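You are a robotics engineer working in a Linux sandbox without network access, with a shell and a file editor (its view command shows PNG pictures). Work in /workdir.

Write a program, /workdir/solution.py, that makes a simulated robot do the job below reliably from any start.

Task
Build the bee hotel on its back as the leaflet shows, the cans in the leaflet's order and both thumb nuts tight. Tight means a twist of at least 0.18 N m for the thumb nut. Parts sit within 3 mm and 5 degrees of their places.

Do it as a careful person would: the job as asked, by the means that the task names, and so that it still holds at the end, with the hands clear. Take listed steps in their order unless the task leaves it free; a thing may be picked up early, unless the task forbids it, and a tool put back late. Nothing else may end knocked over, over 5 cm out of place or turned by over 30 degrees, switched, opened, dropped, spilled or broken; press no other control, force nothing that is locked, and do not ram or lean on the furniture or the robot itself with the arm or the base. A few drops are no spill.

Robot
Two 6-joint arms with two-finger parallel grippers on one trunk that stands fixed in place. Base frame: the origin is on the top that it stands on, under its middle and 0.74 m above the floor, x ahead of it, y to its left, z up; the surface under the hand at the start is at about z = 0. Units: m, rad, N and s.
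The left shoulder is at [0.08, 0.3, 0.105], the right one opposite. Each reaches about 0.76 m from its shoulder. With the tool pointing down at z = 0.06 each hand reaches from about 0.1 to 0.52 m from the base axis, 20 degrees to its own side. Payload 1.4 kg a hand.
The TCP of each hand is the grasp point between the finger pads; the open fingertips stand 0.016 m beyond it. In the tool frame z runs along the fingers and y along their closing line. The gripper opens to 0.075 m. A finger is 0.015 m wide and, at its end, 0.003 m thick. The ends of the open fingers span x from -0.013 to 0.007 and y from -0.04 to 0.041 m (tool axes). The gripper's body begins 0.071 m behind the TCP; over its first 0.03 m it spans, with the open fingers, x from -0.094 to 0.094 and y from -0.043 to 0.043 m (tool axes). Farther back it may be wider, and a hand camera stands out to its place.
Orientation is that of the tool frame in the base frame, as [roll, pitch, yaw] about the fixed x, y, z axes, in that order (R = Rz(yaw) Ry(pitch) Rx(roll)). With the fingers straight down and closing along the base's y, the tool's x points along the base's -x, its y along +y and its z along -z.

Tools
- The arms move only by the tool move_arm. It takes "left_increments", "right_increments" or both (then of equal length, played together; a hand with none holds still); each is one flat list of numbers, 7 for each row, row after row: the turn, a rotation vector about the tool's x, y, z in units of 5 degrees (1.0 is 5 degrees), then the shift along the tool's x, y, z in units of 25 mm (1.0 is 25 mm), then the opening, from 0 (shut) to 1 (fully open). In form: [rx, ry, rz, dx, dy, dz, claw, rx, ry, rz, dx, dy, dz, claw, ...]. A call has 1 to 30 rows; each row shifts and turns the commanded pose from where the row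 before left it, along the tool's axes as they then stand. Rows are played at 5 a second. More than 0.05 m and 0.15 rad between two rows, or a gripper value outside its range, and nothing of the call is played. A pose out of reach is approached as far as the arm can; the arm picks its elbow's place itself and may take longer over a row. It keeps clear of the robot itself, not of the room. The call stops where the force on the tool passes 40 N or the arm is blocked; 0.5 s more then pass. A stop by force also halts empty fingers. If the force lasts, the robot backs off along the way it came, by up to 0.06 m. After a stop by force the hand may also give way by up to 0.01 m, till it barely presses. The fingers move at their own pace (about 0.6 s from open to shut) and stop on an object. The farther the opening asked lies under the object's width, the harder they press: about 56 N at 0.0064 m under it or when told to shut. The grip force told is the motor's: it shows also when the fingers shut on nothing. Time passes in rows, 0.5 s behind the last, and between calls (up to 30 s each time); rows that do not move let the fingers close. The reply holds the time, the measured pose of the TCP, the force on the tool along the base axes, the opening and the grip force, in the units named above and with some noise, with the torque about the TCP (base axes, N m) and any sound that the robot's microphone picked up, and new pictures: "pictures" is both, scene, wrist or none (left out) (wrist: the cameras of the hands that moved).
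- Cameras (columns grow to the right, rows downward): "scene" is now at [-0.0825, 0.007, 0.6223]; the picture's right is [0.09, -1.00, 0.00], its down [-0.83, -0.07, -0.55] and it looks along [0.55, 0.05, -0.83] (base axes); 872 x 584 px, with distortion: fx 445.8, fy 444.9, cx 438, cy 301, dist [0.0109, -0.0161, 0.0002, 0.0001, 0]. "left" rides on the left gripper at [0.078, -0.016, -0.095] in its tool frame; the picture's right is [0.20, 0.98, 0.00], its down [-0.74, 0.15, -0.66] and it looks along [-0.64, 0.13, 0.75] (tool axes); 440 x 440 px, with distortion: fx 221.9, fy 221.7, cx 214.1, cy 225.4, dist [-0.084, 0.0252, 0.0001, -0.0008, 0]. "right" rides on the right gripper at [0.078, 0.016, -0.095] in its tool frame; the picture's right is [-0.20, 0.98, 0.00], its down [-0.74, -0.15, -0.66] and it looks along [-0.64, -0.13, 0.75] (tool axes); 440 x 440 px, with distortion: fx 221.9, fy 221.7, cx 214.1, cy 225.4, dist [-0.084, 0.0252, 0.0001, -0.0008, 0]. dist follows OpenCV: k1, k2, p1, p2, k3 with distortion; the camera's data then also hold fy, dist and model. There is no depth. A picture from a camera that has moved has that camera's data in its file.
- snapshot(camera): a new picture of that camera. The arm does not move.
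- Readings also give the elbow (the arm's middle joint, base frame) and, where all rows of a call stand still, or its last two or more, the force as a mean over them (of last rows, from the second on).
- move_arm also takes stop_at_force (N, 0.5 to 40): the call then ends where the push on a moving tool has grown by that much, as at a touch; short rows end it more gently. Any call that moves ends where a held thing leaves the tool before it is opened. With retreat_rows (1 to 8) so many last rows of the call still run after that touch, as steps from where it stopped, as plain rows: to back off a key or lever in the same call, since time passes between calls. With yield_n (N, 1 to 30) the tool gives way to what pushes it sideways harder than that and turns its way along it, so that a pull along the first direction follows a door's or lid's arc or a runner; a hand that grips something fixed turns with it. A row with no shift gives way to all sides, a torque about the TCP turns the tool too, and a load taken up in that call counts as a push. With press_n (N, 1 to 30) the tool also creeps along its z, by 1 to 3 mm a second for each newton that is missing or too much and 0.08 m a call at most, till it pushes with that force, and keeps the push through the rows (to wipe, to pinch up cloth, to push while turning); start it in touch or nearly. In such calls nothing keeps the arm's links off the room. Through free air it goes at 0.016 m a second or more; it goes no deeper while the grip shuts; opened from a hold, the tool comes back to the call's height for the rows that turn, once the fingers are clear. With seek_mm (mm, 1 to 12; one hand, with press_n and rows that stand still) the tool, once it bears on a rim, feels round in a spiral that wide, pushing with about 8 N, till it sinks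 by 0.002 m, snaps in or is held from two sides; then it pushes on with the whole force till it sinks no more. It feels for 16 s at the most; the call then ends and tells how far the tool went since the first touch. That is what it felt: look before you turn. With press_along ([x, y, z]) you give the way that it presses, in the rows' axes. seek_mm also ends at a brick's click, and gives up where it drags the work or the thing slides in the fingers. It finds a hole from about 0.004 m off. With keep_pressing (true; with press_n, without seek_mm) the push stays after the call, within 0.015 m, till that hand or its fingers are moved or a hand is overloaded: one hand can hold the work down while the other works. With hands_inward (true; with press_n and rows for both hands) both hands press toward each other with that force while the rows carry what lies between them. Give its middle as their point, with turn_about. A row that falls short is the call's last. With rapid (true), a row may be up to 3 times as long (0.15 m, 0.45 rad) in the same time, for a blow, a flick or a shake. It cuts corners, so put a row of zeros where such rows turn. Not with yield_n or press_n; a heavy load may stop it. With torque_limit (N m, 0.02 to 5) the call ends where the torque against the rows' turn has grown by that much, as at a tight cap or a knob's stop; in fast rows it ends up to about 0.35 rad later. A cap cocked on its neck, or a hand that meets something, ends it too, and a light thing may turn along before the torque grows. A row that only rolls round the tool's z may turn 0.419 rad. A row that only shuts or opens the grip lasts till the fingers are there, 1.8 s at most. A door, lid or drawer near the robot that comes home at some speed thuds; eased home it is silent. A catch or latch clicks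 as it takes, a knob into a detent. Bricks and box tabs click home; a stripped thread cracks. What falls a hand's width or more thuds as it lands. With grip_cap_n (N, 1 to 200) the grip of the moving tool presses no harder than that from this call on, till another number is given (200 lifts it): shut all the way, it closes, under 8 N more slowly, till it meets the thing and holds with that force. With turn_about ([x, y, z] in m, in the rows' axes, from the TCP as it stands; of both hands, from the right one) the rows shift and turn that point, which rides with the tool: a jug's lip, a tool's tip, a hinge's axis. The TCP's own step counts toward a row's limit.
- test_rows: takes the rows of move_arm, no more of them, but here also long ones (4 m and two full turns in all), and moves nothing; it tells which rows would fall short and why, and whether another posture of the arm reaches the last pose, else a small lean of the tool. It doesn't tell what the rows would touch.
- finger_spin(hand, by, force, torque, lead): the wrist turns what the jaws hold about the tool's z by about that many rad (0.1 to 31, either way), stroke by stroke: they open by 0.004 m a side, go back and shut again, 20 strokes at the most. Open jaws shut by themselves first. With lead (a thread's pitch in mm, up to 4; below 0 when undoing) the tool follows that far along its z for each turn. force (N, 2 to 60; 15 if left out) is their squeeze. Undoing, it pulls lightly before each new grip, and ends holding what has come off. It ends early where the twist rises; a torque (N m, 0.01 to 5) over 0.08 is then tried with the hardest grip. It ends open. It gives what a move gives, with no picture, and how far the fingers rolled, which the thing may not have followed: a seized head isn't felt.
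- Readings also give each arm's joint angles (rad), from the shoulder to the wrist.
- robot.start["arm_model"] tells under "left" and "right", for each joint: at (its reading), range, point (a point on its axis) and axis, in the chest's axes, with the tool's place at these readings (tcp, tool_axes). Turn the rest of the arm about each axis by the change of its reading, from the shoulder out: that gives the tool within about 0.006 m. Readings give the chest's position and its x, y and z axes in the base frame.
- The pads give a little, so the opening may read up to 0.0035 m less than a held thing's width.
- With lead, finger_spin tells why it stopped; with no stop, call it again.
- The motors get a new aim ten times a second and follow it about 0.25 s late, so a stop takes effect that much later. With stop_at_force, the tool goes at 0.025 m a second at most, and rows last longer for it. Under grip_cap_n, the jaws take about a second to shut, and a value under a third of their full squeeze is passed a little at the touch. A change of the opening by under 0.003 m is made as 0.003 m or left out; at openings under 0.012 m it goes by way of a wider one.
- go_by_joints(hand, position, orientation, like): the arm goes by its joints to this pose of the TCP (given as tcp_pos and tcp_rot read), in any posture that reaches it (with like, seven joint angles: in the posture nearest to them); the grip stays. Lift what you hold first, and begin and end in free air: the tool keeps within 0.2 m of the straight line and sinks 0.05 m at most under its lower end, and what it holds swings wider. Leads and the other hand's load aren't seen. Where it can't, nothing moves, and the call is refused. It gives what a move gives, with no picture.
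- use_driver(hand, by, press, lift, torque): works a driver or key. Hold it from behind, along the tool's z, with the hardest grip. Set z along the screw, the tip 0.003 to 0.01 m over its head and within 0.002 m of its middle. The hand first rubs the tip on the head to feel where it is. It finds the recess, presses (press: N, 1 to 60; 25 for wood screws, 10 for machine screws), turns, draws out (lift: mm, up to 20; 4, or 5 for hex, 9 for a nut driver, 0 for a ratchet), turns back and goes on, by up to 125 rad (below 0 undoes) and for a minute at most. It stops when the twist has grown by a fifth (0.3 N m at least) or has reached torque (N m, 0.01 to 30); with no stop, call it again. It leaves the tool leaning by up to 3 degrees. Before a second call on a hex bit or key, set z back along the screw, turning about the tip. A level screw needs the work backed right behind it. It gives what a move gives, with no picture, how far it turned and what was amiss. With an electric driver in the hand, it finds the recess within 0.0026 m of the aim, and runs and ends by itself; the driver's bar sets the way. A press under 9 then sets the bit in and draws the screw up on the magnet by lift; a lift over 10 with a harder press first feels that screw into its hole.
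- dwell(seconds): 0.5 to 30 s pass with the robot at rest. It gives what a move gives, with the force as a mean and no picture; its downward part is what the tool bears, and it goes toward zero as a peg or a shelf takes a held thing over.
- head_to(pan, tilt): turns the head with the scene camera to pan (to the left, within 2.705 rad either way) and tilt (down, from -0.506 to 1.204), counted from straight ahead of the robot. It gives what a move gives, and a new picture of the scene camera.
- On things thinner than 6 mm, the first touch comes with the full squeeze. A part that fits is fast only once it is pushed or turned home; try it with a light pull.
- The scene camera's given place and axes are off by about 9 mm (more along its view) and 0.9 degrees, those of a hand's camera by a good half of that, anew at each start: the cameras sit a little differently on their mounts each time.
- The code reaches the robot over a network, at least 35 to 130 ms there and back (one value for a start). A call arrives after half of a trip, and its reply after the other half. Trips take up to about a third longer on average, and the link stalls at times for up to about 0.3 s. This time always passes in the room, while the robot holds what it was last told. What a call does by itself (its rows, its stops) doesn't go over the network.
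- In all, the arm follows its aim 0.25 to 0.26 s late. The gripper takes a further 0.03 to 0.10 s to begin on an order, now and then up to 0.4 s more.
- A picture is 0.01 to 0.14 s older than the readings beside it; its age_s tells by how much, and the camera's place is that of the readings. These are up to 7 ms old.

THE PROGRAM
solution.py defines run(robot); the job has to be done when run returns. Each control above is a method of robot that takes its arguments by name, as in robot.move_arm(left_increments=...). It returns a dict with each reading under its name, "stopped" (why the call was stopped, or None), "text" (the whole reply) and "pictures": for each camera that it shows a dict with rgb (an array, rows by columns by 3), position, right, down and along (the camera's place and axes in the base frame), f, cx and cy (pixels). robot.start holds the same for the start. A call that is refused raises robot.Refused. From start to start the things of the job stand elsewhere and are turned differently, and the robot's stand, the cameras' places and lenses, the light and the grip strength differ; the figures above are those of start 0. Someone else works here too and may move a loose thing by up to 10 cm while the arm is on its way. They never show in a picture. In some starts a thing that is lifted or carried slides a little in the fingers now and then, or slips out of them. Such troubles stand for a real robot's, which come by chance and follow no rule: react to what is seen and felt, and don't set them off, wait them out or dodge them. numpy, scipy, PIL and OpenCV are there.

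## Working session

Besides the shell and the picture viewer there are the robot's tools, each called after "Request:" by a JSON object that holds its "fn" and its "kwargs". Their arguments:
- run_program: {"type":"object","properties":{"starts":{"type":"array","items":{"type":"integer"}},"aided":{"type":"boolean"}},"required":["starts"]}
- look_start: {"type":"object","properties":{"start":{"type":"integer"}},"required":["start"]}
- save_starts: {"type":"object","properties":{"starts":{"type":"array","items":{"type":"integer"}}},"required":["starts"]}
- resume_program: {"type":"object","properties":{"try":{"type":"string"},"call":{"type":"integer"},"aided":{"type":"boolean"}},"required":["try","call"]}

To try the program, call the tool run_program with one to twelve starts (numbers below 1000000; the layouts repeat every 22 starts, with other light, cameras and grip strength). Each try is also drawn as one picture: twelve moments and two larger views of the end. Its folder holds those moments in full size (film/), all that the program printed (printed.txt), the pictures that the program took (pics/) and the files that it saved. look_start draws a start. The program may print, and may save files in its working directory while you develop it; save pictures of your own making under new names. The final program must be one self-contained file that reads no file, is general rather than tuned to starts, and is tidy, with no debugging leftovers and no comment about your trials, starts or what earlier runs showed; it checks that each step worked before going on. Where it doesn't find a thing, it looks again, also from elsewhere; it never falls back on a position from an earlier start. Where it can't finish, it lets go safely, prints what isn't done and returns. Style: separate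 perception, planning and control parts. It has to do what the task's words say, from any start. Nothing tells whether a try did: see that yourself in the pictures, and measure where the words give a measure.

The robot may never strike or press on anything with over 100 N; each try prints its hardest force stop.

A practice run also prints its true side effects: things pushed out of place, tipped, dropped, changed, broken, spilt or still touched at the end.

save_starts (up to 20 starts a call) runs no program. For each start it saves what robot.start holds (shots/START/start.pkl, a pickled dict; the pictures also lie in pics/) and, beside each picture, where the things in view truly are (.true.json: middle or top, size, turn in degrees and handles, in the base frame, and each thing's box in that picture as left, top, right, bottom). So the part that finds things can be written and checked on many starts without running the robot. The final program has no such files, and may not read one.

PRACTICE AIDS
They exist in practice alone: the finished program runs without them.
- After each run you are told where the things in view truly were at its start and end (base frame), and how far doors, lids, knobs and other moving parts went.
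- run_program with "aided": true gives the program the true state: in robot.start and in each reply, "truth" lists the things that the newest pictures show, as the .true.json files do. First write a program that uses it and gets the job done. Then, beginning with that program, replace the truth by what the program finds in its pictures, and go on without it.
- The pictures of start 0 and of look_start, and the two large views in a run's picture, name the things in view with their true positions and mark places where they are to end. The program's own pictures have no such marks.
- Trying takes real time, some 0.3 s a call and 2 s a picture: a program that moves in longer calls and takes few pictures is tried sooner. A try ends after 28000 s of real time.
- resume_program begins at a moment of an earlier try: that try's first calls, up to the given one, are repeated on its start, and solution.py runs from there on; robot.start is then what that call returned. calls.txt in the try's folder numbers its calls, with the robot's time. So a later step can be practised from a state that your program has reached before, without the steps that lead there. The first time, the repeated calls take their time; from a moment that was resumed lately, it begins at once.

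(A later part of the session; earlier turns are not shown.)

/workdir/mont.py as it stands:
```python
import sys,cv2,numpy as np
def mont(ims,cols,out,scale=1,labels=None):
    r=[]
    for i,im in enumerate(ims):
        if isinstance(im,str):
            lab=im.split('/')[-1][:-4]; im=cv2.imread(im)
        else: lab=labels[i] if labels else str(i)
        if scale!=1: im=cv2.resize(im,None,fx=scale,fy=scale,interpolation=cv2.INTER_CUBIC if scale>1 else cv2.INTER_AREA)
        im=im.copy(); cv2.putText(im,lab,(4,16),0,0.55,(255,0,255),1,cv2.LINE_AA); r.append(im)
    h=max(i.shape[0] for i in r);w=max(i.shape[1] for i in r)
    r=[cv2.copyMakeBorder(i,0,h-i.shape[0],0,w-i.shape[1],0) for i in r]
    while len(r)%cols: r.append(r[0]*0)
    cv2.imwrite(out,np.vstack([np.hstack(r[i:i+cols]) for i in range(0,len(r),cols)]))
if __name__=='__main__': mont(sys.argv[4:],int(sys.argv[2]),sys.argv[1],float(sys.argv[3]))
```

```bash
cd /workdir; cat src/b_things.py src/c_linkage.py
```

```text
# ======================================================================================
# The kit. A thing's origin is the middle of its foot; the frame's x points to the gable.
# ======================================================================================

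FLOOR, WALL, SHELF, STUD_TOP = 11.0, 56.0, 42.7, 76.8       # heights in the frame
SLOTS = (-54.8, 11.2)
CORK_HOLES = ((33.9, 53.9), (33.9, -53.9))
LOG_HOLE = (45.8, 0.0)
STUDS = ((87.3, 45.0), (87.3, -45.0))
CAN_SPOTS = ((-86.8, 55.8), (-86.8, 0.0), (-86.8, -55.8))   # left to right, as the leaflet draws them
BLOCK_HOLES = [(x * 13.45, y * 21.0) for x in (1, -1) for y in (3, 1, -1, -3)]
RACK_HOLES = [(x * 21.0, y * 22.0, 6.0) for x in (1, -1) for y in (3, 1, -1, -3)]
STAND_SLOTS = [(-26.0, 0.0, 8.0), (26.0, 0.0, 8.0)]
ROOF_THICKNESS = 14.0
CAN_COLOURS = ("red", "yellow", "blue")


def frame_shape():
    shape = Shape()
    outer = np.array([(-126.5, -97), (58.2, -97), (126, 0), (58.2, 97), (-126.5, 97)])
    inner = np.array([(-114.8, -84.8), (51.7, -84.8), (111.5, 0), (51.7, 84.8), (-114.8, 84.8)])
    for i in range(5):
        shape.add_slab([outer[i - 1], outer[i], inner[i], inner[i - 1]], 0, WALL, "cedar", 45)
    shape.add_slab(inner, 0, FLOOR, "cedar", 45)
    shape.add_slab(rectangle(16.5, 74, -70.3, 70.3), 0, SHELF, "cedar", 45)
    shape.add_walls(outer, 1.5, WALL)
    shape.add_path(inner[1:4], WALL)
    shape.add_path(inner[[4, 0]], WALL)
    shape.add_line((74, -45, SHELF), (74, 45, SHELF))
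    for side in (-1, 1):
        cheeks = [slot + half for slot in SLOTS for half in (-4.35, 4.35)]
        notches = zip(np.repeat(cheeks, 2), side * np.array([84.8, 89.8, 89.8, 84.8] * 2))
        shape.add_path([(-114.8, side * 84.8), *notches, (51.7, side * 84.8)], WALL)
        for x in cheeks:
            shape.add_line((x, side * 84.8, FLOOR), (x, side * 84.8, WALL), 0.5)
        shape.add_line((16.5, side * 70.3, SHELF), (55, side * 70.3, SHELF))
    for centre, radius in zip((*CORK_HOLES, LOG_HOLE), (10.95, 10.95, 23.65)):
        shape.add_ring(centre, radius, SHELF)
    for stud in STUDS:
        shape.add_rod(3.05, WALL, STUD_TOP, None, centre=stud, end_weights=(0, 1))
    return shape


def box_shape(depth, length, height, paint, **options):
    shape = Shape()
    shape.add_box(depth, length, height, paint, **options)
    return shape


def block_shape():
    shape = box_shape(56.2, 168, 62, "pine", foot=1.5)
    for hole in BLOCK_HOLES:
        shape.add_hole(hole, 8.47, 62)
    return shape


def cane_shape():
    shape = Shape()
    shape.add_rod(7.75, 1, 72, "bamboo", end_weights=(0.6, 0.3))
    shape.add_hole((0, 0), 4.85, 72)
    return shape


def can_shape(colour):
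    shape = Shape()
    shape.add_rod(26.2, 1.5, 72, colour, "reeds", end_weights=(0.6, 0))
    shape.add_ring((0, 0), 25.0, 72, dark=1)
    return shape


def cork_shape():
    shape = Shape()
    shape.add_rod(10.35, 2, 45, "cork")
    shape.add_hole((0, 0), 2.5, 45)
    return shape


def log_shape():
    shape = Shape()
    shape.add_rod(22.8, 3.5, 54, "bark", "pine")
    shape.add_hole((0, 0), 2.8, 54)
    return shape


def roof_shape():
    shape = Shape()
    outline = np.array([(52.1, 0), (-23.4, 107.8), (-55.2, 107.8), (20.3, 0), (-55.2, -107.8), (-23.4, -107.8)])
    shape.add_slab(outline[:4], 0, ROOF_THICKNESS, "green")
    shape.add_slab(outline[[3, 4, 5, 0]], 0, ROOF_THICKNESS, "green")
    shape.add_walls(outline, 0, ROOF_THICKNESS, 0.6)
    for _, y in STUDS:
        shape.add_hole((0, y), 3.3, ROOF_THICKNESS)
    return shape


def nut_shape():
    shape = Shape()
    shape.add_rod(12.95, 5.2, 14, "brass")
    shape.add_hole((0, 0), 3.0, 14)
    return shape


def on_leaflet(places):
    """Points of the leaning A3 sheet, given as (to the left of its middle, up from its foot)."""
    places = np.asarray(places, float)
    return places[..., :1] * (0, 1, 0) + places[..., 1:] * (math.sin(30 * DEG), 0, math.cos(30 * DEG)) + 2 * UP


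def leaflet_shape():
    shape, facing = Shape(), (-math.cos(30 * DEG), 0, math.sin(30 * DEG))
    sheet = on_leaflet(rectangle(-210, 210, 0, 298))
    shape.solids.append(Solid(np.vstack([sheet, sheet * (1, 1, 0) + (5, 0, 0)])))
    outlines = [rectangle(-210, 210, 0, 298)[[0, 1, 2, 3, 0]],
                [(134, 62), (139, 35), (139, 26), (87, 12), (66, 53)], [(-73, 53), (-73, 10), (-124, 10), (-124, 53)],
                [(-71, 58), (-99, 79), (-127, 58)]]
    steps = [(y, z) for y in (151, 50, -50, -151) for z in (219, 131)]
    outlines += [np.add(step, [(16, 21), (32, -10), (32, -20), (-14, -31), (-29, 1)]) for step in steps]
    for corners in map(on_leaflet, outlines):
        for start, end in zip(corners, corners[1:]):
            shape.add_line(start, end)
    for centre in [*steps, (102, 47), (-99, 40)]:
        shape.add_spots(on_leaflet(np.add(centre, [(-16, 8), (20, -15), (-8, -20), (2, 15)])), facing, "print")
        shape.add_spots(on_leaflet(np.add(centre, [(-42, 0), (41, 12), (25, -31), (-35, -22)])), facing, "paper")
    shape.add_spots(on_leaflet([(y, 286) for y in range(-190, 40, 40)] + [(185, 30), (0, 30), (-185, 30)]), facing, "paper")
    shape.add_spots(on_leaflet([(118, 78), (90, 83), (69, 65), (-78, 61), (-99, 74), (-120, 61)]), facing, "green")
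    return shape


# ======================================================================================
# The robot's body. The gripper is given in the tool's axes, x towards its camera.
# ======================================================================================

FINGERTIP = 16.0
FULL_OPENING = 75.0


@functools.lru_cache(maxsize=None)
def gripper_solids(opening):
    """Two tips, two finger roots, the rail, the motor and the camera."""
    def finger(side, sections):
        return Solid([(x, side * (opening / 2 + y), z) for z, back, thickness in sections
                      for x, y in ((7.5, 0), (7.5, thickness), (back, 0), (back, thickness / 2))])

    tips = [finger(side, [(FINGERTIP, -5, 2.8), (-13.5, -30, 7.6)]) for side in (-1, 1)]
    roots = [finger(side, [(-13.5, -30, 7.6), (-52, -64, 25), (-71, -70, 25)]) for side in (-1, 1)]
    return (*tips, *roots, Solid.prism(rectangle(-94, 5, -50, 50), -101, -69),
            Solid.prism(circle(36, 8, (-44, 0)), -200, -100),
            Solid([(x, y, z) for y in (-40, 40) for x, z in ((58, -75), (94, -85), (100, -118), (-10, -135), (-10, -100))]))


def finger_shape(hand, opening):
    """The edges by which a hand's camera sees its own fingers."""
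    shape, near = Shape(), -1 if hand == "left" else 1
    for side, outer, inner in (
            (near, [(6.6, 2.8, 14), (6.7, 7.6, -13.4), (6.7, 25.2, -55.6), (6.4, 25.3, -63.8)], (-0.6, 2.5)),
            (-near, [(6.6, 3.0, 14), (7.1, 7.4, -13.7), (6.7, 23.1, -50.3), (5.3, 24.7, -63.3)], (-0.3, 2.5))):
        for path in (outer, [(-6.0, inner[0], 12), (-52.8, inner[1], -40)]):
            corners = (np.array(path) + (0, opening / 2, 0)) * (1, side, 1)
            for start, end in zip(corners, corners[1:]):
                shape.add_line(start, end)
    return shape


def arm_solids(linkage):
    """Hulls round the links at their home pose, each with the number of the joint that carries it."""
    def hull(*balls):
        ball = np.vstack([at_height(circle(1, 8), 0), at_height(circle(0.65, 4), 0.9), at_height(circle(0.65, 4), -0.9)])
        return Solid(np.vstack([centre + radius * ball for centre, radius in balls]))

    foot, shoulder, elbow, knuckle, yaw, _ = linkage.pivots
    back = unit(np.cross(knuckle - elbow, linkage.axes[2]))
    return [(0, hull((foot - 35 * UP, 48), (foot, 48), (shoulder, 48))), (1, hull((shoulder, 40), (elbow, 44))),
            (2, hull((elbow, 52), (elbow + 60 * back + 0.25 * (knuckle - elbow), 52))),
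            (2, hull((elbow + 60 * back + 0.25 * (knuckle - elbow), 44), (knuckle + 25 * back, 50))),
            (3, hull((knuckle, 44), (yaw, 38)))]


# ======================================================================================
# The arms' kinematics
# ======================================================================================

JOINTS = [0, 1, 3, 4, 5, 6]     # the readings hold a seventh joint that this arm lacks


class Linkage:
    """One arm as the motors read it: a turning base, three joints in a plane, wrist yaw and roll."""

    def __init__(self, start, hand):
        model, chest = start["arm_model"][hand], np.array(start["chest position"]) * 1000
        self.home = np.array(model["at"])[JOINTS]
        self.low, self.high = np.array(model["range"])[JOINTS].T
        self.pivots = np.array(model["point"])[JOINTS] * 1000 + chest
        self.axes = unit(np.array(model["axis"], float)[JOINTS])
        self.skews = np.array([skew(axis) for axis in self.axes])
        self.tool = pose_of(Rotation.from_matrix(np.array(model["tool_axes"]).T).as_matrix(),
                            np.array(model["tcp"]) * 1000 + chest)
        self.base = self.pivots[0] * [1, 1, 0]
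        wrist = self.pivots[5] + self.axes[5] * (self.axes[5] @ (self.pivots[4] - self.pivots[5]))
        self.wrist = apply(inverse(self.tool), wrist)
        outward = unit((wrist - self.base) * [1, 1, 0])
        shoulder, elbow, knuckle, wrist = ((point - self.base) @ (outward + 1j * UP)
                                           for point in (*self.pivots[1:4], wrist))
        self.shoulder, self.upper, self.fore = shoulder, abs(elbow - shoulder), abs(knuckle - elbow)
        self.knuckle = (knuckle - wrist) * np.exp(-1j * np.angle(1j * self.tool[:3, 2] @ (outward + 1j * UP)))
        self.signs = np.sign([self.axes[0] @ UP, -1, -1, -1, self.axes[4] @ outward, self.axes[5] @ self.tool[:3, 2]])
        self.home_bends = self.bends(self.tool)[0]

    def frames(self, joints):
        """How far each of the six links is displaced from its home pose; joints may be stacked."""
        angles = (np.asarray(joints, float) - self.home)[..., None, None]
        rotations = np.eye(3) + np.sin(angles) * self.skews + (1 - np.cos(angles)) * (self.skews @ self.skews)
        frames = np.zeros(rotations.shape[:-2] + (4, 4))
        frames[..., :3, :3], frames[..., 3, 3] = rotations, 1
        frames[..., :3, 3] = self.pivots - (rotations @ self.pivots[..., None])[..., 0]
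        for link in range(1, 6):
            frames[..., link, :, :] = frames[..., link - 1, :, :] @ frames[..., link, :, :]
        return frames

    def forward(self, joints):
        return self.frames(joints)[..., 5, :, :] @ self.tool

    def hinges(self, joints):
        """A point on each joint's axis, and that axis."""
        frames = self.frames(joints)
        return ((frames[..., :3, :3] @ self.pivots[..., None])[..., 0] + frames[..., :3, 3],
                (frames[..., :3, :3] @ self.axes[..., None])[..., 0])

    def jacobian(self, joints):
        """The tool's twist for a turn of each joint."""
        tool, (pivots, axes) = self.forward(joints), self.hinges(joints)
        return np.hstack([axes @ tool[:3, :3], np.cross(axes, tool[:3, 3] - pivots) @ tool[:3, :3]]).T

    def bends(self, tools):
        """The six angles that put the tool at each pose, and whether the arm is long enough."""
        wrist = tools[..., :3, :3] @ self.wrist + tools[..., :3, 3] - self.base
        heading = np.arctan2(wrist[..., 1], wrist[..., 0])
        outward = unit(wrist * [1, 1, 0])
        plane, fingers = outward + 1j * UP, tools[..., :3, 2]
        pitch = np.angle(1j * (fingers * plane).sum(-1))
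        yaw = np.arcsin(np.clip((fingers * np.cross(UP, outward)).sum(-1), -1, 1))
        ahead = np.cos(pitch)[..., None] * outward + np.sin(pitch)[..., None] * UP
        roll = np.arctan2((tools[..., :3, 1] * ahead).sum(-1), -(tools[..., :3, 0] * ahead).sum(-1))
        span = (wrist * plane).sum(-1) + self.knuckle * np.exp(1j * pitch) - self.shoulder
        cosine = (self.upper ** 2 + np.abs(span) ** 2 - self.fore ** 2) / (2 * self.upper * np.abs(span))
        upper = np.angle(span) + np.arccos(np.clip(cosine, -1, 1))
        fore = np.angle(span - self.upper * np.exp(1j * upper))
        return np.stack([heading, upper, fore - upper, pitch - fore, yaw, roll], -1), np.abs(cosine) < 1

    def solve(self, tools):
        """Joints for each pose of the tool, and by how much they stay within their ranges."""
        bends, long_enough = self.bends(tools)
        joints = self.home + self.signs * (bends - self.home_bends)
        return joints, np.where(long_enough, np.minimum(joints - self.low, self.high - joints).min(-1), -1.0)
```

```bash
cd /workdir; cat src/d_view.py src/e_search.py
```

```text
# ======================================================================================
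# Perception: pictures
# ======================================================================================

# A paint's logarithmic green, red over green and blue over green, less the table's; then their deviations.
PAINTS = {
    "table": ((0.0, 0.0, 0.0), (0.45, 0.035, 0.05)),
    "cedar": ((-0.67, 0.24, -0.11), (0.4, 0.05, 0.07)),
    "pine": ((-0.27, 0.12, -0.14), (0.3, 0.045, 0.06)),
    "hole": ((-1.3, 0.12, -0.4), (0.45, 0.25, 0.4)),
    "bamboo": ((-0.38, 0.04, -0.41), (0.35, 0.04, 0.1)),
    "grey": ((-0.62, -0.045, 0.135), (0.35, 0.045, 0.06)),
    "red": ((-1.15, 0.88, 0.0), (0.4, 0.22, 0.12)),
    "yellow": ((-0.15, 0.1, -1.05), (0.4, 0.08, 0.3)),
    "blue": ((-0.75, -0.4, 0.67), (0.4, 0.15, 0.18)),
    "reeds": ((-0.8, 0.08, -0.02), (0.4, 0.07, 0.09)),
    "cork": ((-0.35, 0.15, -0.12), (0.35, 0.045, 0.055)),
    "bark": ((-1.08, 0.065, 0.045), (0.3, 0.05, 0.07)),
    "green": ((-0.5, -0.62, -0.22), (0.4, 0.16, 0.1)),
    "brass": ((-0.4, 0.16, -0.77), (0.45, 0.07, 0.2)),
    "paper": ((0.2, -0.14, 0.24), (0.3, 0.05, 0.07)),
    "print": ((-0.5, 0.08, 0.0), (0.45, 0.15, 0.17)),
}


def sample(image, pixels):
    """Bilinear values of an image at pixels of any shape (..., 2)."""
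    flat = np.asarray(pixels, np.float32).reshape(-1, 2)
    padded = np.zeros((-(-len(flat) // 512) * 512 or 512, 2), np.float32)
    padded[:len(flat)] = flat
    values = cv2.remap(image, padded.reshape(-1, 512, 2), None, cv2.INTER_LINEAR, borderMode=cv2.BORDER_REPLICATE)
    return values.reshape((-1,) + image.shape[2:])[:len(flat)].reshape(np.shape(pixels)[:-1] + image.shape[2:])


class View:
    """One picture with its lens, and the camera's pose as the robot reads it."""

    def __init__(self, camera, picture):
        self.camera = camera
        self.rgb = np.asarray(picture["rgb"])[..., :3]
        self.image = self.rgb.astype(np.float32)
        self.size = np.array(self.rgb.shape[1::-1])
        self.focal = np.array([picture["f"], picture.get("fy", picture["f"])], float)
        self.centre = np.array([picture["cx"], picture["cy"]], float)
        self.lens = np.array(picture.get("dist", np.zeros(5)), float)
        axes = np.array([picture["right"], picture["down"], picture["along"]]).T
        self.read_pose = pose_of(Rotation.from_matrix(axes).as_matrix(), np.array(picture["position"]) * 1000)
        self.gradients, self.likenesses = {}, {}
        self.table_tint = None

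    def project(self, points):
        """Pixels of points that are given in the camera's axes."""
        depth = np.maximum(points[..., 2], 1.0)
        x, y = np.clip(points[..., 0] / depth, -2, 2), np.clip(points[..., 1] / depth, -2, 2)
        k1, k2, p1, p2, k3 = self.lens
        r2 = x * x + y * y
        gain = 1 + r2 * (k1 + r2 * (k2 + r2 * k3))
        return np.stack([x * gain + 2 * p1 * x * y + p2 * (r2 + 2 * x * x),
                         y * gain + 2 * p2 * x * y + p1 * (r2 + 2 * y * y)], -1) * self.focal + self.centre

    def rays(self, pixels):
        pixels = np.asarray(pixels, float)
        rays = np.concatenate([(pixels - self.centre) / self.focal, np.ones(pixels.shape[:-1] + (1,))], -1)
        for _ in range(8):
            rays[..., :2] += (pixels - self.project(rays)) / self.focal
        return rays

    def shows(self, points, pixels=None, border=3):
        pixels = self.project(points) if pixels is None else pixels
        ahead = points[..., 2] > np.maximum(10, 0.55 * np.linalg.norm(points[..., :2], axis=-1))
        return ahead & (pixels > border).all(-1) & (pixels < self.size - 1 - border).all(-1)

    def tints(self):
        return np.log(cv2.GaussianBlur(self.image, (0, 0), 0.7) + 6) @ np.float32([[0, 1, 0], [1, -1, -1], [0, 0, 1]])

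    def likeness(self, paint):
        """For each pixel, from 0 to 1, how surely it shows this paint and not the table."""
        def kernel(name):
            mean, deviation = np.float32(PAINTS[name])
            return 1 / (1 + (((self.tints - self.table_tint - mean) / deviation) ** 2).sum(-1) / 6) ** 4

        if paint not in self.likenesses:
            own = kernel(paint)
            self.likenesses[paint] = own if paint == "table" else own / (own + self.likeness("table") + 0.04)
        return self.likenesses[paint]

    def gradient(self, blur):
        """The colour gradients along columns and rows, relative to the local brightness."""
        if blur not in self.gradients:
            smooth = cv2.GaussianBlur(self.image, (0, 0), blur)
            level = cv2.GaussianBlur(self.image.mean(2), (0, 0), 5)[..., None] + 25
            self.gradients[blur] = [cv2.Sobel(smooth, -1, dx, 1 - dx, ksize=3, scale=(blur + 0.5) / 8) / level
                                    for dx in (1, 0)]
        return self.gradients[blur]

    def contrast(self, pixels, normals, dark, blur):
        """How strong an edge across each normal is; with dark set, only one that darkens that way."""
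        along_u, along_v = (sample(image, pixels) for image in self.gradient(blur))
        across = along_u * normals[..., :1] + along_v * normals[..., 1:]
        mean = across.mean(-1, keepdims=True)
        strength = np.sqrt(mean[..., 0] ** 2 + 6 * ((across - mean) ** 2).mean(-1))
        return np.where(dark * mean[..., 0] > 0, 0, strength)


@dataclass
class Fit:
    pose: np.ndarray            # of the thing, in the camera's axes
    information: np.ndarray     # what the picture tells about that pose's twist
    score: float                # the share of the model's edges that the picture shows
    surprise: float             # the squared distance from the expected pose, in deviations
    count: int


class Outline:
    """The visible edge points of one thing in one view, for finding that thing's pose."""

    def __init__(self, view, shape, pose, blockers):
        """pose is the thing in the camera's axes; blockers are (solid, its pose there, margin)."""
        self.view = view
        points, tangents, weights, dark, strokes = shape.edges(inverse(pose)[:3, 3])
        keep = view.shows(apply(pose, points))
        own = [(solid, pose, -0.25) for solid in shape.solids]
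        keep[keep] = in_sight(apply(pose, points[keep]), own + blockers)
        self.points, self.tangents, self.weights, self.dark, self.strokes = (
            values[keep] for values in (points, tangents, weights, dark, strokes))

    def project(self, pose):
        """Pixels and normals of the points, and how a twist of the thing moves each along its normal."""
        nudges = np.vstack([np.zeros(3), 0.01 * np.eye(3)])
        pixels, *nudged = self.view.project(apply(pose, self.points + nudges[:, None]))
        slopes = (np.stack(nudged, -1) - pixels[..., None]) / 0.01
        along = unit(np.einsum("nij,nj->ni", slopes, self.tangents))
        normals = np.c_[along[:, 1], -along[:, 0]]
        pull = np.einsum("ni,nij->nj", normals, slopes)
        return pixels, normals, np.c_[np.cross(self.points, pull), pull]

    def match(self, pose, reach):
        """Each point's distance to the nearest good edge, the trust in that edge, and the slopes."""
        pixels, normals, slopes = self.project(pose)
        steps = np.arange(-math.ceil(2 * reach + 1), math.ceil(2 * reach + 1) + 0.1, 0.5)
        along = np.c_[-normals[:, 1], normals[:, 0]]
        spots = pixels[:, None] + steps[:, None] * normals[:, None]
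        strength = sum(self.view.contrast(spots + side * along[:, None], normals[:, None], self.dark[:, None], 0.6)
                       for side in (-1, 0, 1)) / 3
        before, here, after = strength[:, :-2], strength[:, 1:-1], strength[:, 2:]
        peaks = (here >= before) & (here > after)
        merit = peaks * here / (here + 0.06) * np.exp(-0.5 * (steps[1:-1] / reach) ** 2)
        rows, best = np.arange(len(pixels)), merit.argmax(1)
        before, here, after = before[rows, best], here[rows, best], after[rows, best]
        offsets = steps[1:-1][best] + 0.25 * (before - after) / np.minimum(before - 2 * here + after, -1e-9)
        trust = peaks[rows, best] * here ** 2 / (here ** 2 + 0.03 ** 2)
        return np.clip(offsets, steps[0], steps[-1]), trust, slopes

    def blur_of(self, pose, prior):
        """By how many pixels the edges may lie off."""
        slopes = self.project(pose)[2]
        return math.sqrt(np.percentile(((slopes @ prior) * slopes).sum(1), 80))

    def fit(self, start, expected, prior, reach):
        """Draws the model from start onto the picture's edges, beginning so many pixels off."""
        pose, stiffness = start, np.linalg.inv(prior)
        for reach in [wide for wide in (6, 4, 3, 2, 1.5) if wide <= reach] + [1.2, 1.0]:
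            offsets, trust, slopes = self.match(pose, reach)
            pull, step = stiffness @ twist_between(pose, expected), np.zeros(6)
            for _ in range(3):
                weights = 4 * trust * self.weights / (1 + ((offsets - slopes @ step) / (0.45 * reach)) ** 2) ** 2
                information = slopes.T @ (weights[:, None] * slopes)
                step = np.linalg.solve(information + stiffness, slopes.T @ (weights * offsets) + pull)
            pose = twisted(pose, step)
        hits = trust * np.exp(-0.5 * ((offsets - slopes @ step) / 0.6) ** 2)
        twist = twist_between(expected, pose)
        return Fit(pose, information, np.average(hits, weights=self.weights), twist @ stiffness @ twist, len(hits))

    def likely_poses(self, pose, prior, count):
        """The poses, among many drawn from the prior, at which most edges meet edges of the picture."""
        step = max(1, len(self.points) // 70)
        points, dark, normals = self.points[::step], self.dark[::step], self.project(pose)[1][::step]
        draws, root = np.random.default_rng(0).normal(size=(900, 6)), np.linalg.cholesky(prior)
        width = self.blur_of(pose, prior)
        for blur in (2.5, 1.5, 1.5):
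            twists = draws @ root.T
            turned = Rotation.from_rotvec(twists[:, :3]).as_matrix() @ points.T
            pixels = self.view.project(apply(pose, turned.transpose(0, 2, 1) + twists[:, None, 3:]))
            contrast = self.view.contrast(pixels, normals, dark, blur)
            order = np.argsort(0.002 * (draws ** 2).sum(1) - (contrast / (contrast + 0.06)).mean(1))
            best = []
            for index in order[:200]:
                if len(best) < 8 and all(np.abs(pixels[index] - pixels[other]).mean() > blur for other in best):
                    best.append(index)
            jitter = np.random.default_rng(1).normal(size=(60, 1, 6)) * min(1.0, 1.2 * blur / width)
            draws = np.vstack([draws[best], (draws[best] + jitter).reshape(-1, 6)])
        return [twisted(pose, twists[index]) for index in best[:count]]


def in_sight(points, blockers):
    """Which points, in a camera's axes, no blocker hides; blockers are (solid, its pose there, margin)."""
    clear, rays = np.ones(len(points), bool), unit(points)
    for solid, pose, margin in blockers:
        centre = pose[:3, :3] @ solid.centre + pose[:3, 3]
        near = clear & (centre @ centre - np.maximum(rays @ centre, 0) ** 2 < (solid.radius + 2 * abs(margin)) ** 2)
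        if near.any():
            back = inverse(pose)
            clear[near] = ~solid.hides(back[:3, 3], apply(back, points[near]), margin)
    return clear


def best_fit(view, shape, expected, prior, blockers, least=12):
    """Fits a shape that is expected at a pose in the camera's axes; None if too little of it shows."""
    outline = Outline(view, shape, expected, blockers)
    if len(outline.points) < least:
        return None
    blur = outline.blur_of(expected, prior)
    fit = outline.fit(expected, expected, prior, max(1.5, 2 * blur))
    if blur > 2:
        fits = [outline.fit(start, expected, prior, 3) for start in outline.likely_poses(expected, prior, 3)]
        fit = max([fit, *fits], key=lambda fit: fit.score - 0.003 * fit.surprise)
    if blur > 1:
        outline = Outline(view, shape, fit.pose, blockers)
        fit = outline.fit(fit.pose, expected, prior, 1.5) if len(outline.points) >= least else None
    return fit


# ======================================================================================
# Perception: searching a picture for a thing by its colours
# ======================================================================================

class Search:
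    """Looks for things in one view, taken from a known pose, where blockers hide what is behind them."""

    UNSEEN = 0.3    # what a hidden spot counts

    def __init__(self, view, camera, blockers):
        self.view, self.eye, self.to_camera = view, camera[:3, 3], inverse(camera)
        self.depths = np.full(view.rgb.shape[:2], 1e5, np.float32)
        for solid, pose, margin in sorted(blockers, key=lambda blocker: -apply(blocker[1], blocker[0].centre)[2]):
            corners = apply(pose, solid.corners + unit(solid.corners - solid.centre) * margin)
            if (corners[:, 2] > 5).all():
                outline = cv2.convexHull(view.project(corners).round().astype(np.int32))
                cv2.fillConvexPoly(self.depths, outline, float(corners[:, 2].mean()))

    def visible(self, points):
        """Pixels of points in the base frame, and whether each is in plain sight."""
        seen = apply(self.to_camera, points).astype(np.float32)
        pixels = self.view.project(seen)
        columns, rows = np.moveaxis(np.clip(pixels + 0.5, 0, self.view.size - 1).astype(int), -1, 0)
        return pixels, self.view.shows(seen, pixels) & (self.depths[rows, columns] > seen[..., 2] + 30)

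    def table_tint(self):
        """The table's colour in this picture, if enough of it shows."""
        pixels, visible = self.visible(at_height(grid(100, 480, -400, 400, 10), 0))
        pixels = pixels[visible]
        tints = sample(self.view.tints, pixels[sample(self.view.image, pixels).max(-1) < 245])
        return np.median(tints, 0) if len(tints) > 60 else None

    def colour_scores(self, shape, poses, limit=150):
        """For each pose in the base frame: how well the spots have their paints, and the surroundings not."""
        step = max(1, len(shape.spots) // limit)
        spots, normals, paints = shape.spots[::step], shape.normals[::step], shape.paints[::step]
        rotations = poses[:, :3, :3].transpose(0, 2, 1)
        points = spots @ rotations + poses[:, None, :3, 3]
        weights = np.clip(((normals @ rotations) * unit(self.eye - points)).sum(-1) - 0.15, 0, 0.5)
        pixels, visible = self.visible(points)
        logs, shares = 0, 1e-6
        for paint in set(paints):
            own = paints == paint
            values = np.where(visible[:, own], sample(self.view.likeness(paint), pixels[:, own]), self.UNSEEN)
            weight = weights[:, own].sum(1) + 1e-6
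            logs += np.sqrt(weight) * np.log((values * weights[:, own]).sum(1) / weight + 0.03)
            shares += np.sqrt(weight)
        middle, bearings = pixels.mean(1, keepdims=True), circle(1, 8)
        halo = middle + (1.3 * ((pixels - middle) @ bearings.T).max(1) + 3)[..., None] * bearings
        return np.exp(logs / shares) * (1 - 0.6 * sample(self.view.likeness(shape.main_paint()), halo).mean(1))

    def candidates(self, shape, rest, yaws, area, count):
        """The likeliest poses of a shape that lies as rest does, within an area and a range of yaws."""
        corners = apply(rest, shape.corners())
        radius, height = np.linalg.norm(corners[:, :2], axis=1).max(), corners[:, 2].mean()
        pitch = float(np.clip(radius / 7, 3.5, 14))
        yaw_pitch = 1.8 * pitch / radius if yaws[1] > yaws[0] else 0
        places = grid(*area, pitch)
        pixels, visible = self.visible(places @ np.eye(2, 3) + (*corners[:, :2].mean(0), height))
        density = sample(self.view.likeness(shape.main_paint()), pixels) * visible
        near, wide = (ndimage.uniform_filter(density, max(1, round(size * radius / pitch))) for size in (1, 3.5))
        order = np.argsort((0.7 * wide - near).ravel())[:600 if yaw_pitch else 3000]
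        places = places.reshape(-1, 2)[order[near.ravel()[order] > 0.04]]
        trials = np.array([(*place, yaw) for place in places for yaw in np.arange(yaws[0], yaws[1] + 1e-6, yaw_pitch or 1)])
        nudges = np.array(list(itertools.product((-1, 0, 1), (-1, 0, 1), (-1, 0, 1) if yaw_pitch else (0,))))
        best = []
        for level in range(4 if len(trials) else 0):
            scores = np.concatenate([self.colour_scores(shape, level_poses(part) @ rest, 200 if level else 50)
                                     for part in np.array_split(trials, 1 + len(trials) // 2000)])
            best = []
            for index in np.argsort(-scores)[:400]:
                if len(best) < 2 * count and all(
                        np.linalg.norm(trials[index, :2] - other[:2]) > min(0.8 * radius, 30) or
                        abs(wrap(trials[index, 2] - other[2], max(yaws[1] - yaws[0], 3))) > 0.5 for _, other in best):
                    best.append((scores[index], trials[index]))
            trials = np.vstack([trial + nudges * (pitch, pitch, yaw_pitch) * 0.7 / 1.8 ** level for _, trial in best])
        return [(score, level_poses(trial) @ rest) for score, trial in best[:count]]
```

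```bash
cd /workdir; cat src/f_world.py dev.py an20.py an22.py kin.py
```

```text
# ======================================================================================
# Perception: one Kalman filter holds where every thing, camera and hand truly is
# ======================================================================================

def spread(turns, shifts):
    """The covariance of a twist from its deviations, in degrees and mm."""
    return np.diag(np.r_[np.broadcast_to(turns, 3) * DEG, np.broadcast_to(shifts, 3)] ** 2)


class Belief:
    """The joint covariance of all estimates, each of which owns a slice of it."""

    def __init__(self):
        self.covariance = np.zeros((0, 0))
        self.owners = []

    def enrol(self, owner, covariance):
        span = slice(len(self.covariance), len(self.covariance) + len(covariance))
        self.covariance = np.pad(self.covariance, (0, len(covariance)))
        self.covariance[span, span] = covariance
        self.owners.append(owner)
        return span

    def reset(self, span, covariance):
        self.covariance[span], self.covariance[:, span] = 0, 0
        self.covariance[span, span] = covariance

    def loosen(self, span, covariance):
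        self.covariance[span, span] += covariance

    def relative(self, origin, node):
        """The pose of node in origin's axes, and its twist for a change of each estimate."""
        (start, start_slopes), (end, end_slopes) = origin.placed(), node.placed()
        pose = inverse(start) @ end
        return pose, end_slopes - adjoint(inverse(pose)) @ start_slopes

    def doubt(self, slopes):
        return slopes @ self.covariance @ slopes.T

    def fuse(self, slopes, prior, twist, information):
        """Takes in that a pose, believed with the covariance prior, was found changed by twist."""
        link = self.covariance @ slopes.T
        change = link @ np.linalg.solve(prior, twist)
        self.covariance -= link @ np.linalg.solve(np.eye(len(prior)) + information @ prior, information) @ link.T
        self.covariance = (self.covariance + self.covariance.T) / 2
        for owner in self.owners:
            owner.correct(change[owner.span])


class Node:
    """Something with an estimated pose in its parent's axes; no parent means the base frame."""

    def __init__(self, belief, parent, local, covariance):
        self.belief, self.parent, self.local = belief, parent, local
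        self.span = belief.enrol(self, covariance)

    def correct(self, twist):
        self.local = twisted(self.local, twist)

    def pose(self):
        return self.parent.pose() @ self.local if self.parent else self.local

    def placed(self):
        """The pose in the base frame, and its twist for a change of each estimate."""
        pose, slopes = self.local, np.zeros((6, len(self.belief.covariance)))
        if self.parent:
            above, slopes = self.parent.placed()
            pose, slopes = above @ pose, adjoint(inverse(pose)) @ slopes
        slopes[:, self.span] += np.eye(6)
        return pose, slopes

    def put(self, parent, local, covariance):
        """Starts the estimate afresh."""
        self.parent, self.local = parent, local
        self.belief.reset(self.span, covariance)

    def attach(self, parent):
        """Keeps the estimate, but lets it ride with another parent."""
        self.local, slopes = self.belief.relative(parent, self) if parent else self.placed()
        self.parent, covariance = parent, self.belief.covariance
        covariance[self.span] = slopes @ covariance
        covariance[:, self.span] = covariance @ slopes.T


class Tool:
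    """Where a hand truly is: its reading, plus the joints' offsets, sag and backlash."""

    SAG = np.array([0, 0.055, 0.03, 0.26, 0.45, 0]) * DEG          # per N m
    PLAY = np.array([0, 0, 0, 0.16, 0.05, 0]) * DEG                # towards the load
    BACKLASH = np.array([0.15, 0.04, 0.01, 0, 0.055, 0.04]) * DEG  # against the last motion
    SLACK = np.array([0.04, 0.025, 0.02, 0.03, 0.03, 0.03]) * DEG  # new with each move

    def __init__(self, belief, linkage, root):
        self.belief, self.linkage, self.root = belief, linkage, root
        self.values = np.r_[np.zeros(6), self.SAG, self.PLAY, np.zeros(6)]
        deviations = np.r_[np.array([0.8, 0.8, 0.8, 1.7, 1.5, 2.5]) * DEG, self.SAG * 0.4, self.PLAY * 0.6, self.SLACK]
        self.span = belief.enrol(self, np.diag(deviations ** 2))
        self.joints, self.read_pose, self.lag, self.load = linkage.home, linkage.tool, np.zeros(6), 0.0
        self.known = None

    def correct(self, change):
        self.values, self.known = self.values + change, None

    def follow(self, joints, read_pose):
        """Takes in a new reading."""
        step = joints - self.joints
        if np.abs(step).max() > 0.0015:
            self.values[-6:] = 0
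            self.belief.reset(slice(self.span.stop - 6, self.span.stop), np.diag(self.SLACK ** 2))
        self.lag = np.clip(self.lag - step, -self.BACKLASH, self.BACKLASH)
        self.joints, self.read_pose, self.known = joints, read_pose, None

    def torques(self, joints):
        """What the weights of the links and of the load do to each joint, in N m."""
        tool, (pivots, axes) = self.linkage.forward(joints), self.linkage.hinges(joints)
        centres = np.array([(pivots[1] + pivots[2]) / 2, (pivots[2] + pivots[3]) / 2, pivots[4], pivots[5],
                            apply(tool, (-30, 0, -90)), apply(tool, (0, 0, 25))])
        masses = np.array([1.3, 1.0, 0.45, 0.4, 0.7, self.load]) * np.triu(np.ones((6, 6)), -1)
        arms = masses @ centres - masses.sum(1)[:, None] * pivots
        return (np.cross(arms, -0.00981 * UP) * axes).sum(1)

    def features(self, joints):
        torques = self.torques(joints)
        return np.hstack([np.eye(6), np.diag(torques), np.diag(np.tanh(torques / 0.05)), np.eye(6)])

    def error(self, joints):
        """What the joints truly stand beyond these readings."""
        return self.features(joints) @ self.values + self.lag

    def reading_for(self, pose):
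        """The joint readings at which the tool truly has this pose, and their room to the limits."""
        true = self.linkage.solve(inverse(self.root.pose()) @ pose)[0]
        joints = true - self.error(true)
        return joints, np.minimum(joints - self.linkage.low, self.linkage.high - joints).min()

    def state(self):
        if self.known is None:
            features = self.features(self.joints)
            true = self.joints + features @ self.values + self.lag
            rounding = inverse(self.linkage.forward(self.joints)) @ self.read_pose
            self.known = self.linkage.forward(true) @ rounding, self.linkage.jacobian(true) @ features
        return self.known

    def pose(self):
        return self.root.pose() @ self.state()[0]

    def placed(self):
        (local, own), (above, slopes) = self.state(), self.root.placed()
        slopes = adjoint(inverse(local)) @ slopes
        slopes[:, self.span] += own
        return above @ local, slopes
import glob,pickle,json,sys
import numpy as np
exec(compile(''.join(open(f).read() for f in sorted(glob.glob('/workdir/src/*.py'))),'all','exec'))
np.set_printoptions(precision=2,suppress=True,linewidth=220)
from mont import mont
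def draw(view,items,s=2,gam=0.75):
    im=(255*(view.rgb[:,:,::-1]/255.)**gam).astype(np.uint8)
    im=cv2.resize(im,None,fx=s,fy=s,interpolation=cv2.INTER_CUBIC)
    for px,col in items:
        for p in px: cv2.circle(im,tuple(np.round(((p+0.5)*s-0.5)*16).astype(int).tolist()),12,col,-1,cv2.LINE_AA,4)
    return im
def rpose(r,h): return pose_of(Rotation.from_euler('xyz',r[h+'_tcp_rot']).as_matrix(),np.array(r[h+'_tcp_pos'])*1e3)
def nominal_mounts():
    out={}
    for h in ('left','right'):
        Ms=[]
        for s in range(22):
            d=pickle.load(open(f'/workdir/shots/{s}/start.pkl','rb')); Ms.append(inverse(rpose(d,h))@View(h,d['pictures'][h]).read_pose)
        out[h]=twisted(Ms[0],np.mean([twist_between(Ms[0],M) for M in Ms],0))
    return out
from dev import *
def robot_blockers(d,C,m=8):
    out=[]
    for h in ('left','right'):
        L=Linkage(d,h); q=np.array(d[h+'_joint angles'])[JOINTS]; F=L.frames(q)
        out+=[(so,C@F[k],m) for k,so in arm_solids(L)]+[(so,C@L.forward(q),m) for so in gripper_solids(75)]
    return out
def items(T):
    out=[]
    for t in T:
        c=np.array(t['centre'])*1e3; P=level_pose(c[0],c[1],t['foot_top_z'][0]*1e3,(t['yaw']+90)*DEG); n=t['name']
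        sh={'bee hotel frame':frame_shape,'divider board':lambda:box_shape(8.1,177.6,45,'pine',foot=.7),'cane block':block_shape,'bamboo cane':cane_shape,'nesting can':lambda:can_shape('can'),'drilled log':log_shape,'drilled cork':cork_shape}[n]()
        out.append((n,sh,P))
    for k,n,sh,cnt in (('bamboo','rack',box_shape(80,180,26,'grey'),8),('divider','stand',box_shape(90,100,22,'grey'),2)):
        c=[p for m,_,p in out if k in m]
        if len(c)==cnt: out.append((n,sh,pose_of(c[0][:3,:3],np.mean([p[:3,3] for p in c],0)*[1,1,0])))
    return out
def colours(v,C,its,bl,col,tag):
    lg=np.log(cv2.GaussianBlur(v.image,(0,0),.7)+6); so=[(x,C@P,-.3) for _,sh,P in its for x in sh.solids]
    G=apply(C,at_height(np.stack(np.meshgrid(np.arange(100,480,12.),np.arange(-450,350,12.)),-1),0)); G=G[v.shows(G)]; G=G[in_sight(G,bl+[(a,b,8) for a,b,_ in so])]
    if len(G)<40: return
    t=sample(lg,v.project(G)); ref=np.median(t,0); col.setdefault((tag,'table'),[]).append((t-ref)[::5]); col.setdefault((tag,'ref'),[]).append(ref[None])
    for n,sh,P in its:
        X=apply(C@P,sh.spots); k=v.shows(X)&(((sh.normals@(C@P)[:3,:3].T)*unit(X)).sum(1)<-.3)&in_sight(X,bl+so)&(X[:,2]<(1500 if tag=='scene' else 330))
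        t=sample(lg,v.project(X))-ref
        for p in set(sh.paints[k]):
            x=t[k&(sh.paints==p)]; name=p
            if p=='can': m=np.median(x,0); name='blue' if m[2]-m[0]>.3 else 'red' if m[0]-m[1]>.4 else 'yellow'
            if p in('hole','pine'): name=p+' '+n.split()[-1 if 'divider' not in n else 0]
            col.setdefault((tag,name),[]).append(x)
if __name__=='__main__':
  col={}; ims=[]; E=[]
  for s in range(22):
    d=pickle.load(open(f'shots/{s}/start.pkl','rb')); v=View('scene',d['pictures']['scene']); its=items(json.load(open(f'shots/{s}/pics/000_scene.true.json'))['things'])
    whole=Shape().with_contents([(sh,P) for _,sh,P in its]); C=inverse(v.read_pose); A=adjoint(v.read_pose); S=A@spread(.8,7)@A.T
    f=best_fit(v,whole,C,S,robot_blockers(d,C)); E.append(np.r_[twist_between(v.read_pose,inverse(f.pose))/[DEG,DEG,DEG,1,1,1],f.score])
    if f.score>.5: colours(v,f.pose,its,robot_blockers(d,f.pose),col,'scene')
  E=np.array(E); print(E[:,-1],E.mean(0),E.std(0))
  O=pickle.load(open('tmp/posed.pkl','rb'))
  for s,extra in ((0,[('roof',roof_shape(),level_pose(411.7,-233.1,-3.5,-6.3*DEG)),('nut',nut_shape(),level_pose(306,-100.3,-.7)),('cork',cork_shape(),level_pose(243.4,-277,-1))]),(1,[('nut',nut_shape(),level_pose(415.5,-224.1,-4.6))])):
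    its=[(n,sh,shifted(P,[(1.5,.7,0),(-3.5,-3.5,-2)][s])) for n,sh,P in items(O[s][1])]+extra
    for pic,h,C,Mt,_,_ in O[s][0]: colours(View(h,pic),inverse(C),its,[(x,inverse(Mt),3) for x in gripper_solids(75)[:6]],col,'hand')
  for k in sorted(col,key=lambda k:k[::-1]):
    x=np.vstack(col[k]); f=np.c_[x[:,1],x[:,0]-x[:,1],x[:,2]-x[:,1]]; p=np.percentile(f,[16,50,84],axis=0); print('%-6s%-14s%5d'%(*k,len(x)),p[1],(p[2]-p[0])/2)
  pickle.dump(col,open('tmp/col.pkl','wb'))
from an20 import *
import time
SC=pickle.load(open('tmp/scenecam.pkl','rb')); I=np.eye(4)
div=box_shape(8.1,177.6,45,'pine',foot=.7)
K=[('frame',frame_shape(),2*np.pi,1),('leaflet',leaflet_shape(),2*np.pi,1),('block',block_shape(),np.pi,1),('rack',box_shape(80,180,26,'grey').with_contents([(cane_shape(),pose_of(None,p)) for p in RACK_HOLES]),np.pi,1),
('stand',box_shape(90,100,22,'grey',pitch=12).with_contents([(div,pose_of(None,p)) for p in STAND_SLOTS]),np.pi,1),('roof',roof_shape(),2*np.pi,1)]+[(c,can_shape(c),0,1) for c in CAN_COLOURS]+[('log',log_shape(),0,1),('nut',nut_shape(),0,2),('cork',cork_shape(),0,2)]
ims=[]; leaf=[]
for s in map(int,sys.argv[1:]):
    d=pickle.load(open(f'shots/{s}/start.pkl','rb')); v=View('scene',d['pictures']['scene']); C=SC[s][0]; bl=robot_blockers(d,C); t0=time.time()
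    v.table_tint=Search(v,inverse(C),bl).table_tint().astype(np.float32); txt=''; im=v.rgb[:,:,::-1].copy()
    for n,sh,yr,cnt in K:
        res=[]
        for sc,P in Search(v,inverse(C),bl).candidates(sh,I,(0,yr) if n!='leaflet' else (-.6,.6),(0,650,-750,850),cnt+3):
            f=best_fit(v,sh,C@P,spread([.3,.3,3],[4,4,1]) if n!='leaflet' else spread([.3,1,3],[10,10,2]),bl)
            if f: res.append((sc+f.score,sc,f))
        res.sort(key=lambda r:-r[0]); txt+=' %s '%n+','.join('%d/%d'%(r[1]*100,r[2].score*100) for r in res[:cnt+1])
        for t,sc,f in res[:cnt]:
            ok=sc>.35 and f.score>.5
            for so in sh.solids: cv2.polylines(im,[cv2.convexHull(v.project(apply(f.pose,so.corners)).astype(np.int32))],True,(0,255,0) if ok else (0,0,255),1)
            cv2.putText(im,n,tuple(v.project(f.pose[:3,3]).astype(int).tolist()),0,.45,(255,0,255))
            if ok: bl=bl+[(so,f.pose,1) for so in sh.solids]
    print(s,'%.1fs'%(time.time()-t0),txt); ims.append(im[:500])
mont(ims,3,'tmp/a.png',.72)
import numpy as np
from scipy.spatial.transform import Rotation as Rot
def rv(v): return Rot.from_rotvec(v).as_matrix()
def lg(R): return Rot.from_matrix(R).as_rotvec()
def T_(R=np.eye(3),p=(0,0,0)):
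    T=np.eye(4);T[:3,:3]=R;T[:3,3]=p;return T
def inv(T): return T_(T[:3,:3].T,-T[:3,:3].T@T[:3,3])
J=[0,1,3,4,5,6]
class Chain:
    def __init__(s,start,hand):
        m=start['arm_model'][hand]; c=np.array(start['chest position'])
        s.at=np.array(m['at'])[J]; s.rng=np.array(m['range'])[J]
        s.pt=np.array(m['point'])[J]+c; a=np.array(m['axis'])[J]; s.ax=a/np.linalg.norm(a,axis=1)[:,None]
        s.T0=T_(Rot.from_matrix(np.array(m['tool_axes']).T).as_matrix(),np.array(m['tcp'])+c)
    def fk(s,q,jac=False):
        T=np.eye(4);A=[];P=[]
        for i in range(6):
            A.append(T[:3,:3]@s.ax[i]);P.append(T[:3,:3]@s.pt[i]+T[:3,3])
            R=rv(s.ax[i]*(q[i]-s.at[i])); T=T@T_(R,s.pt[i]-R@s.pt[i])
        T=T@s.T0
        if not jac: return T
        A=np.array(A);P=np.array(P)
        return T,np.vstack([np.cross(A,T[:3,3]-P).T,A.T]),P
    def ik(s,T,q0):
        q=np.array(q0,float)
        for k in range(60):
            F,Jm,_=s.fk(q,True)
            e=np.r_[T[:3,3]-F[:3,3],0.2*lg(T[:3,:3]@F[:3,:3].T)]; Jm[3:]*=0.2
            if np.linalg.norm(e)<1e-5: break
            d=np.linalg.solve(Jm.T@Jm+1e-5*np.eye(6),Jm.T@e); d*=min(1,0.4/np.abs(d).max())
            q=np.clip(q+d,s.rng[:,0],s.rng[:,1])
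        return q,np.linalg.norm(e)
def pose(r,h): return T_(Rot.from_euler('xyz',r[h+'_tcp_rot']).as_matrix(),r[h+'_tcp_pos'])
def down(p,yaw=0,pitch=0):
    "yaw: heading of the camera's look; pitch: fingers lean forward"
    return T_(rv([0,0,yaw])@rv([0,-pitch,0])@np.diag([-1.,1,-1]),p)
def rows(A,B,claw,step=0.03,astep=0.12):
    d=B[:3,3]-A[:3,3]; w=lg(A[:3,:3].T@B[:3,:3])
    n=max(1,int(np.ceil(max(np.linalg.norm(d)/step,np.linalg.norm(w)/astep))))
    out=[]
    for i in range(n):
        R=A[:3,:3]@rv(w*i/n)
        out.append(list(w/n/np.radians(5))+list(R.T@d/n/0.025)+[claw])
    return out
```

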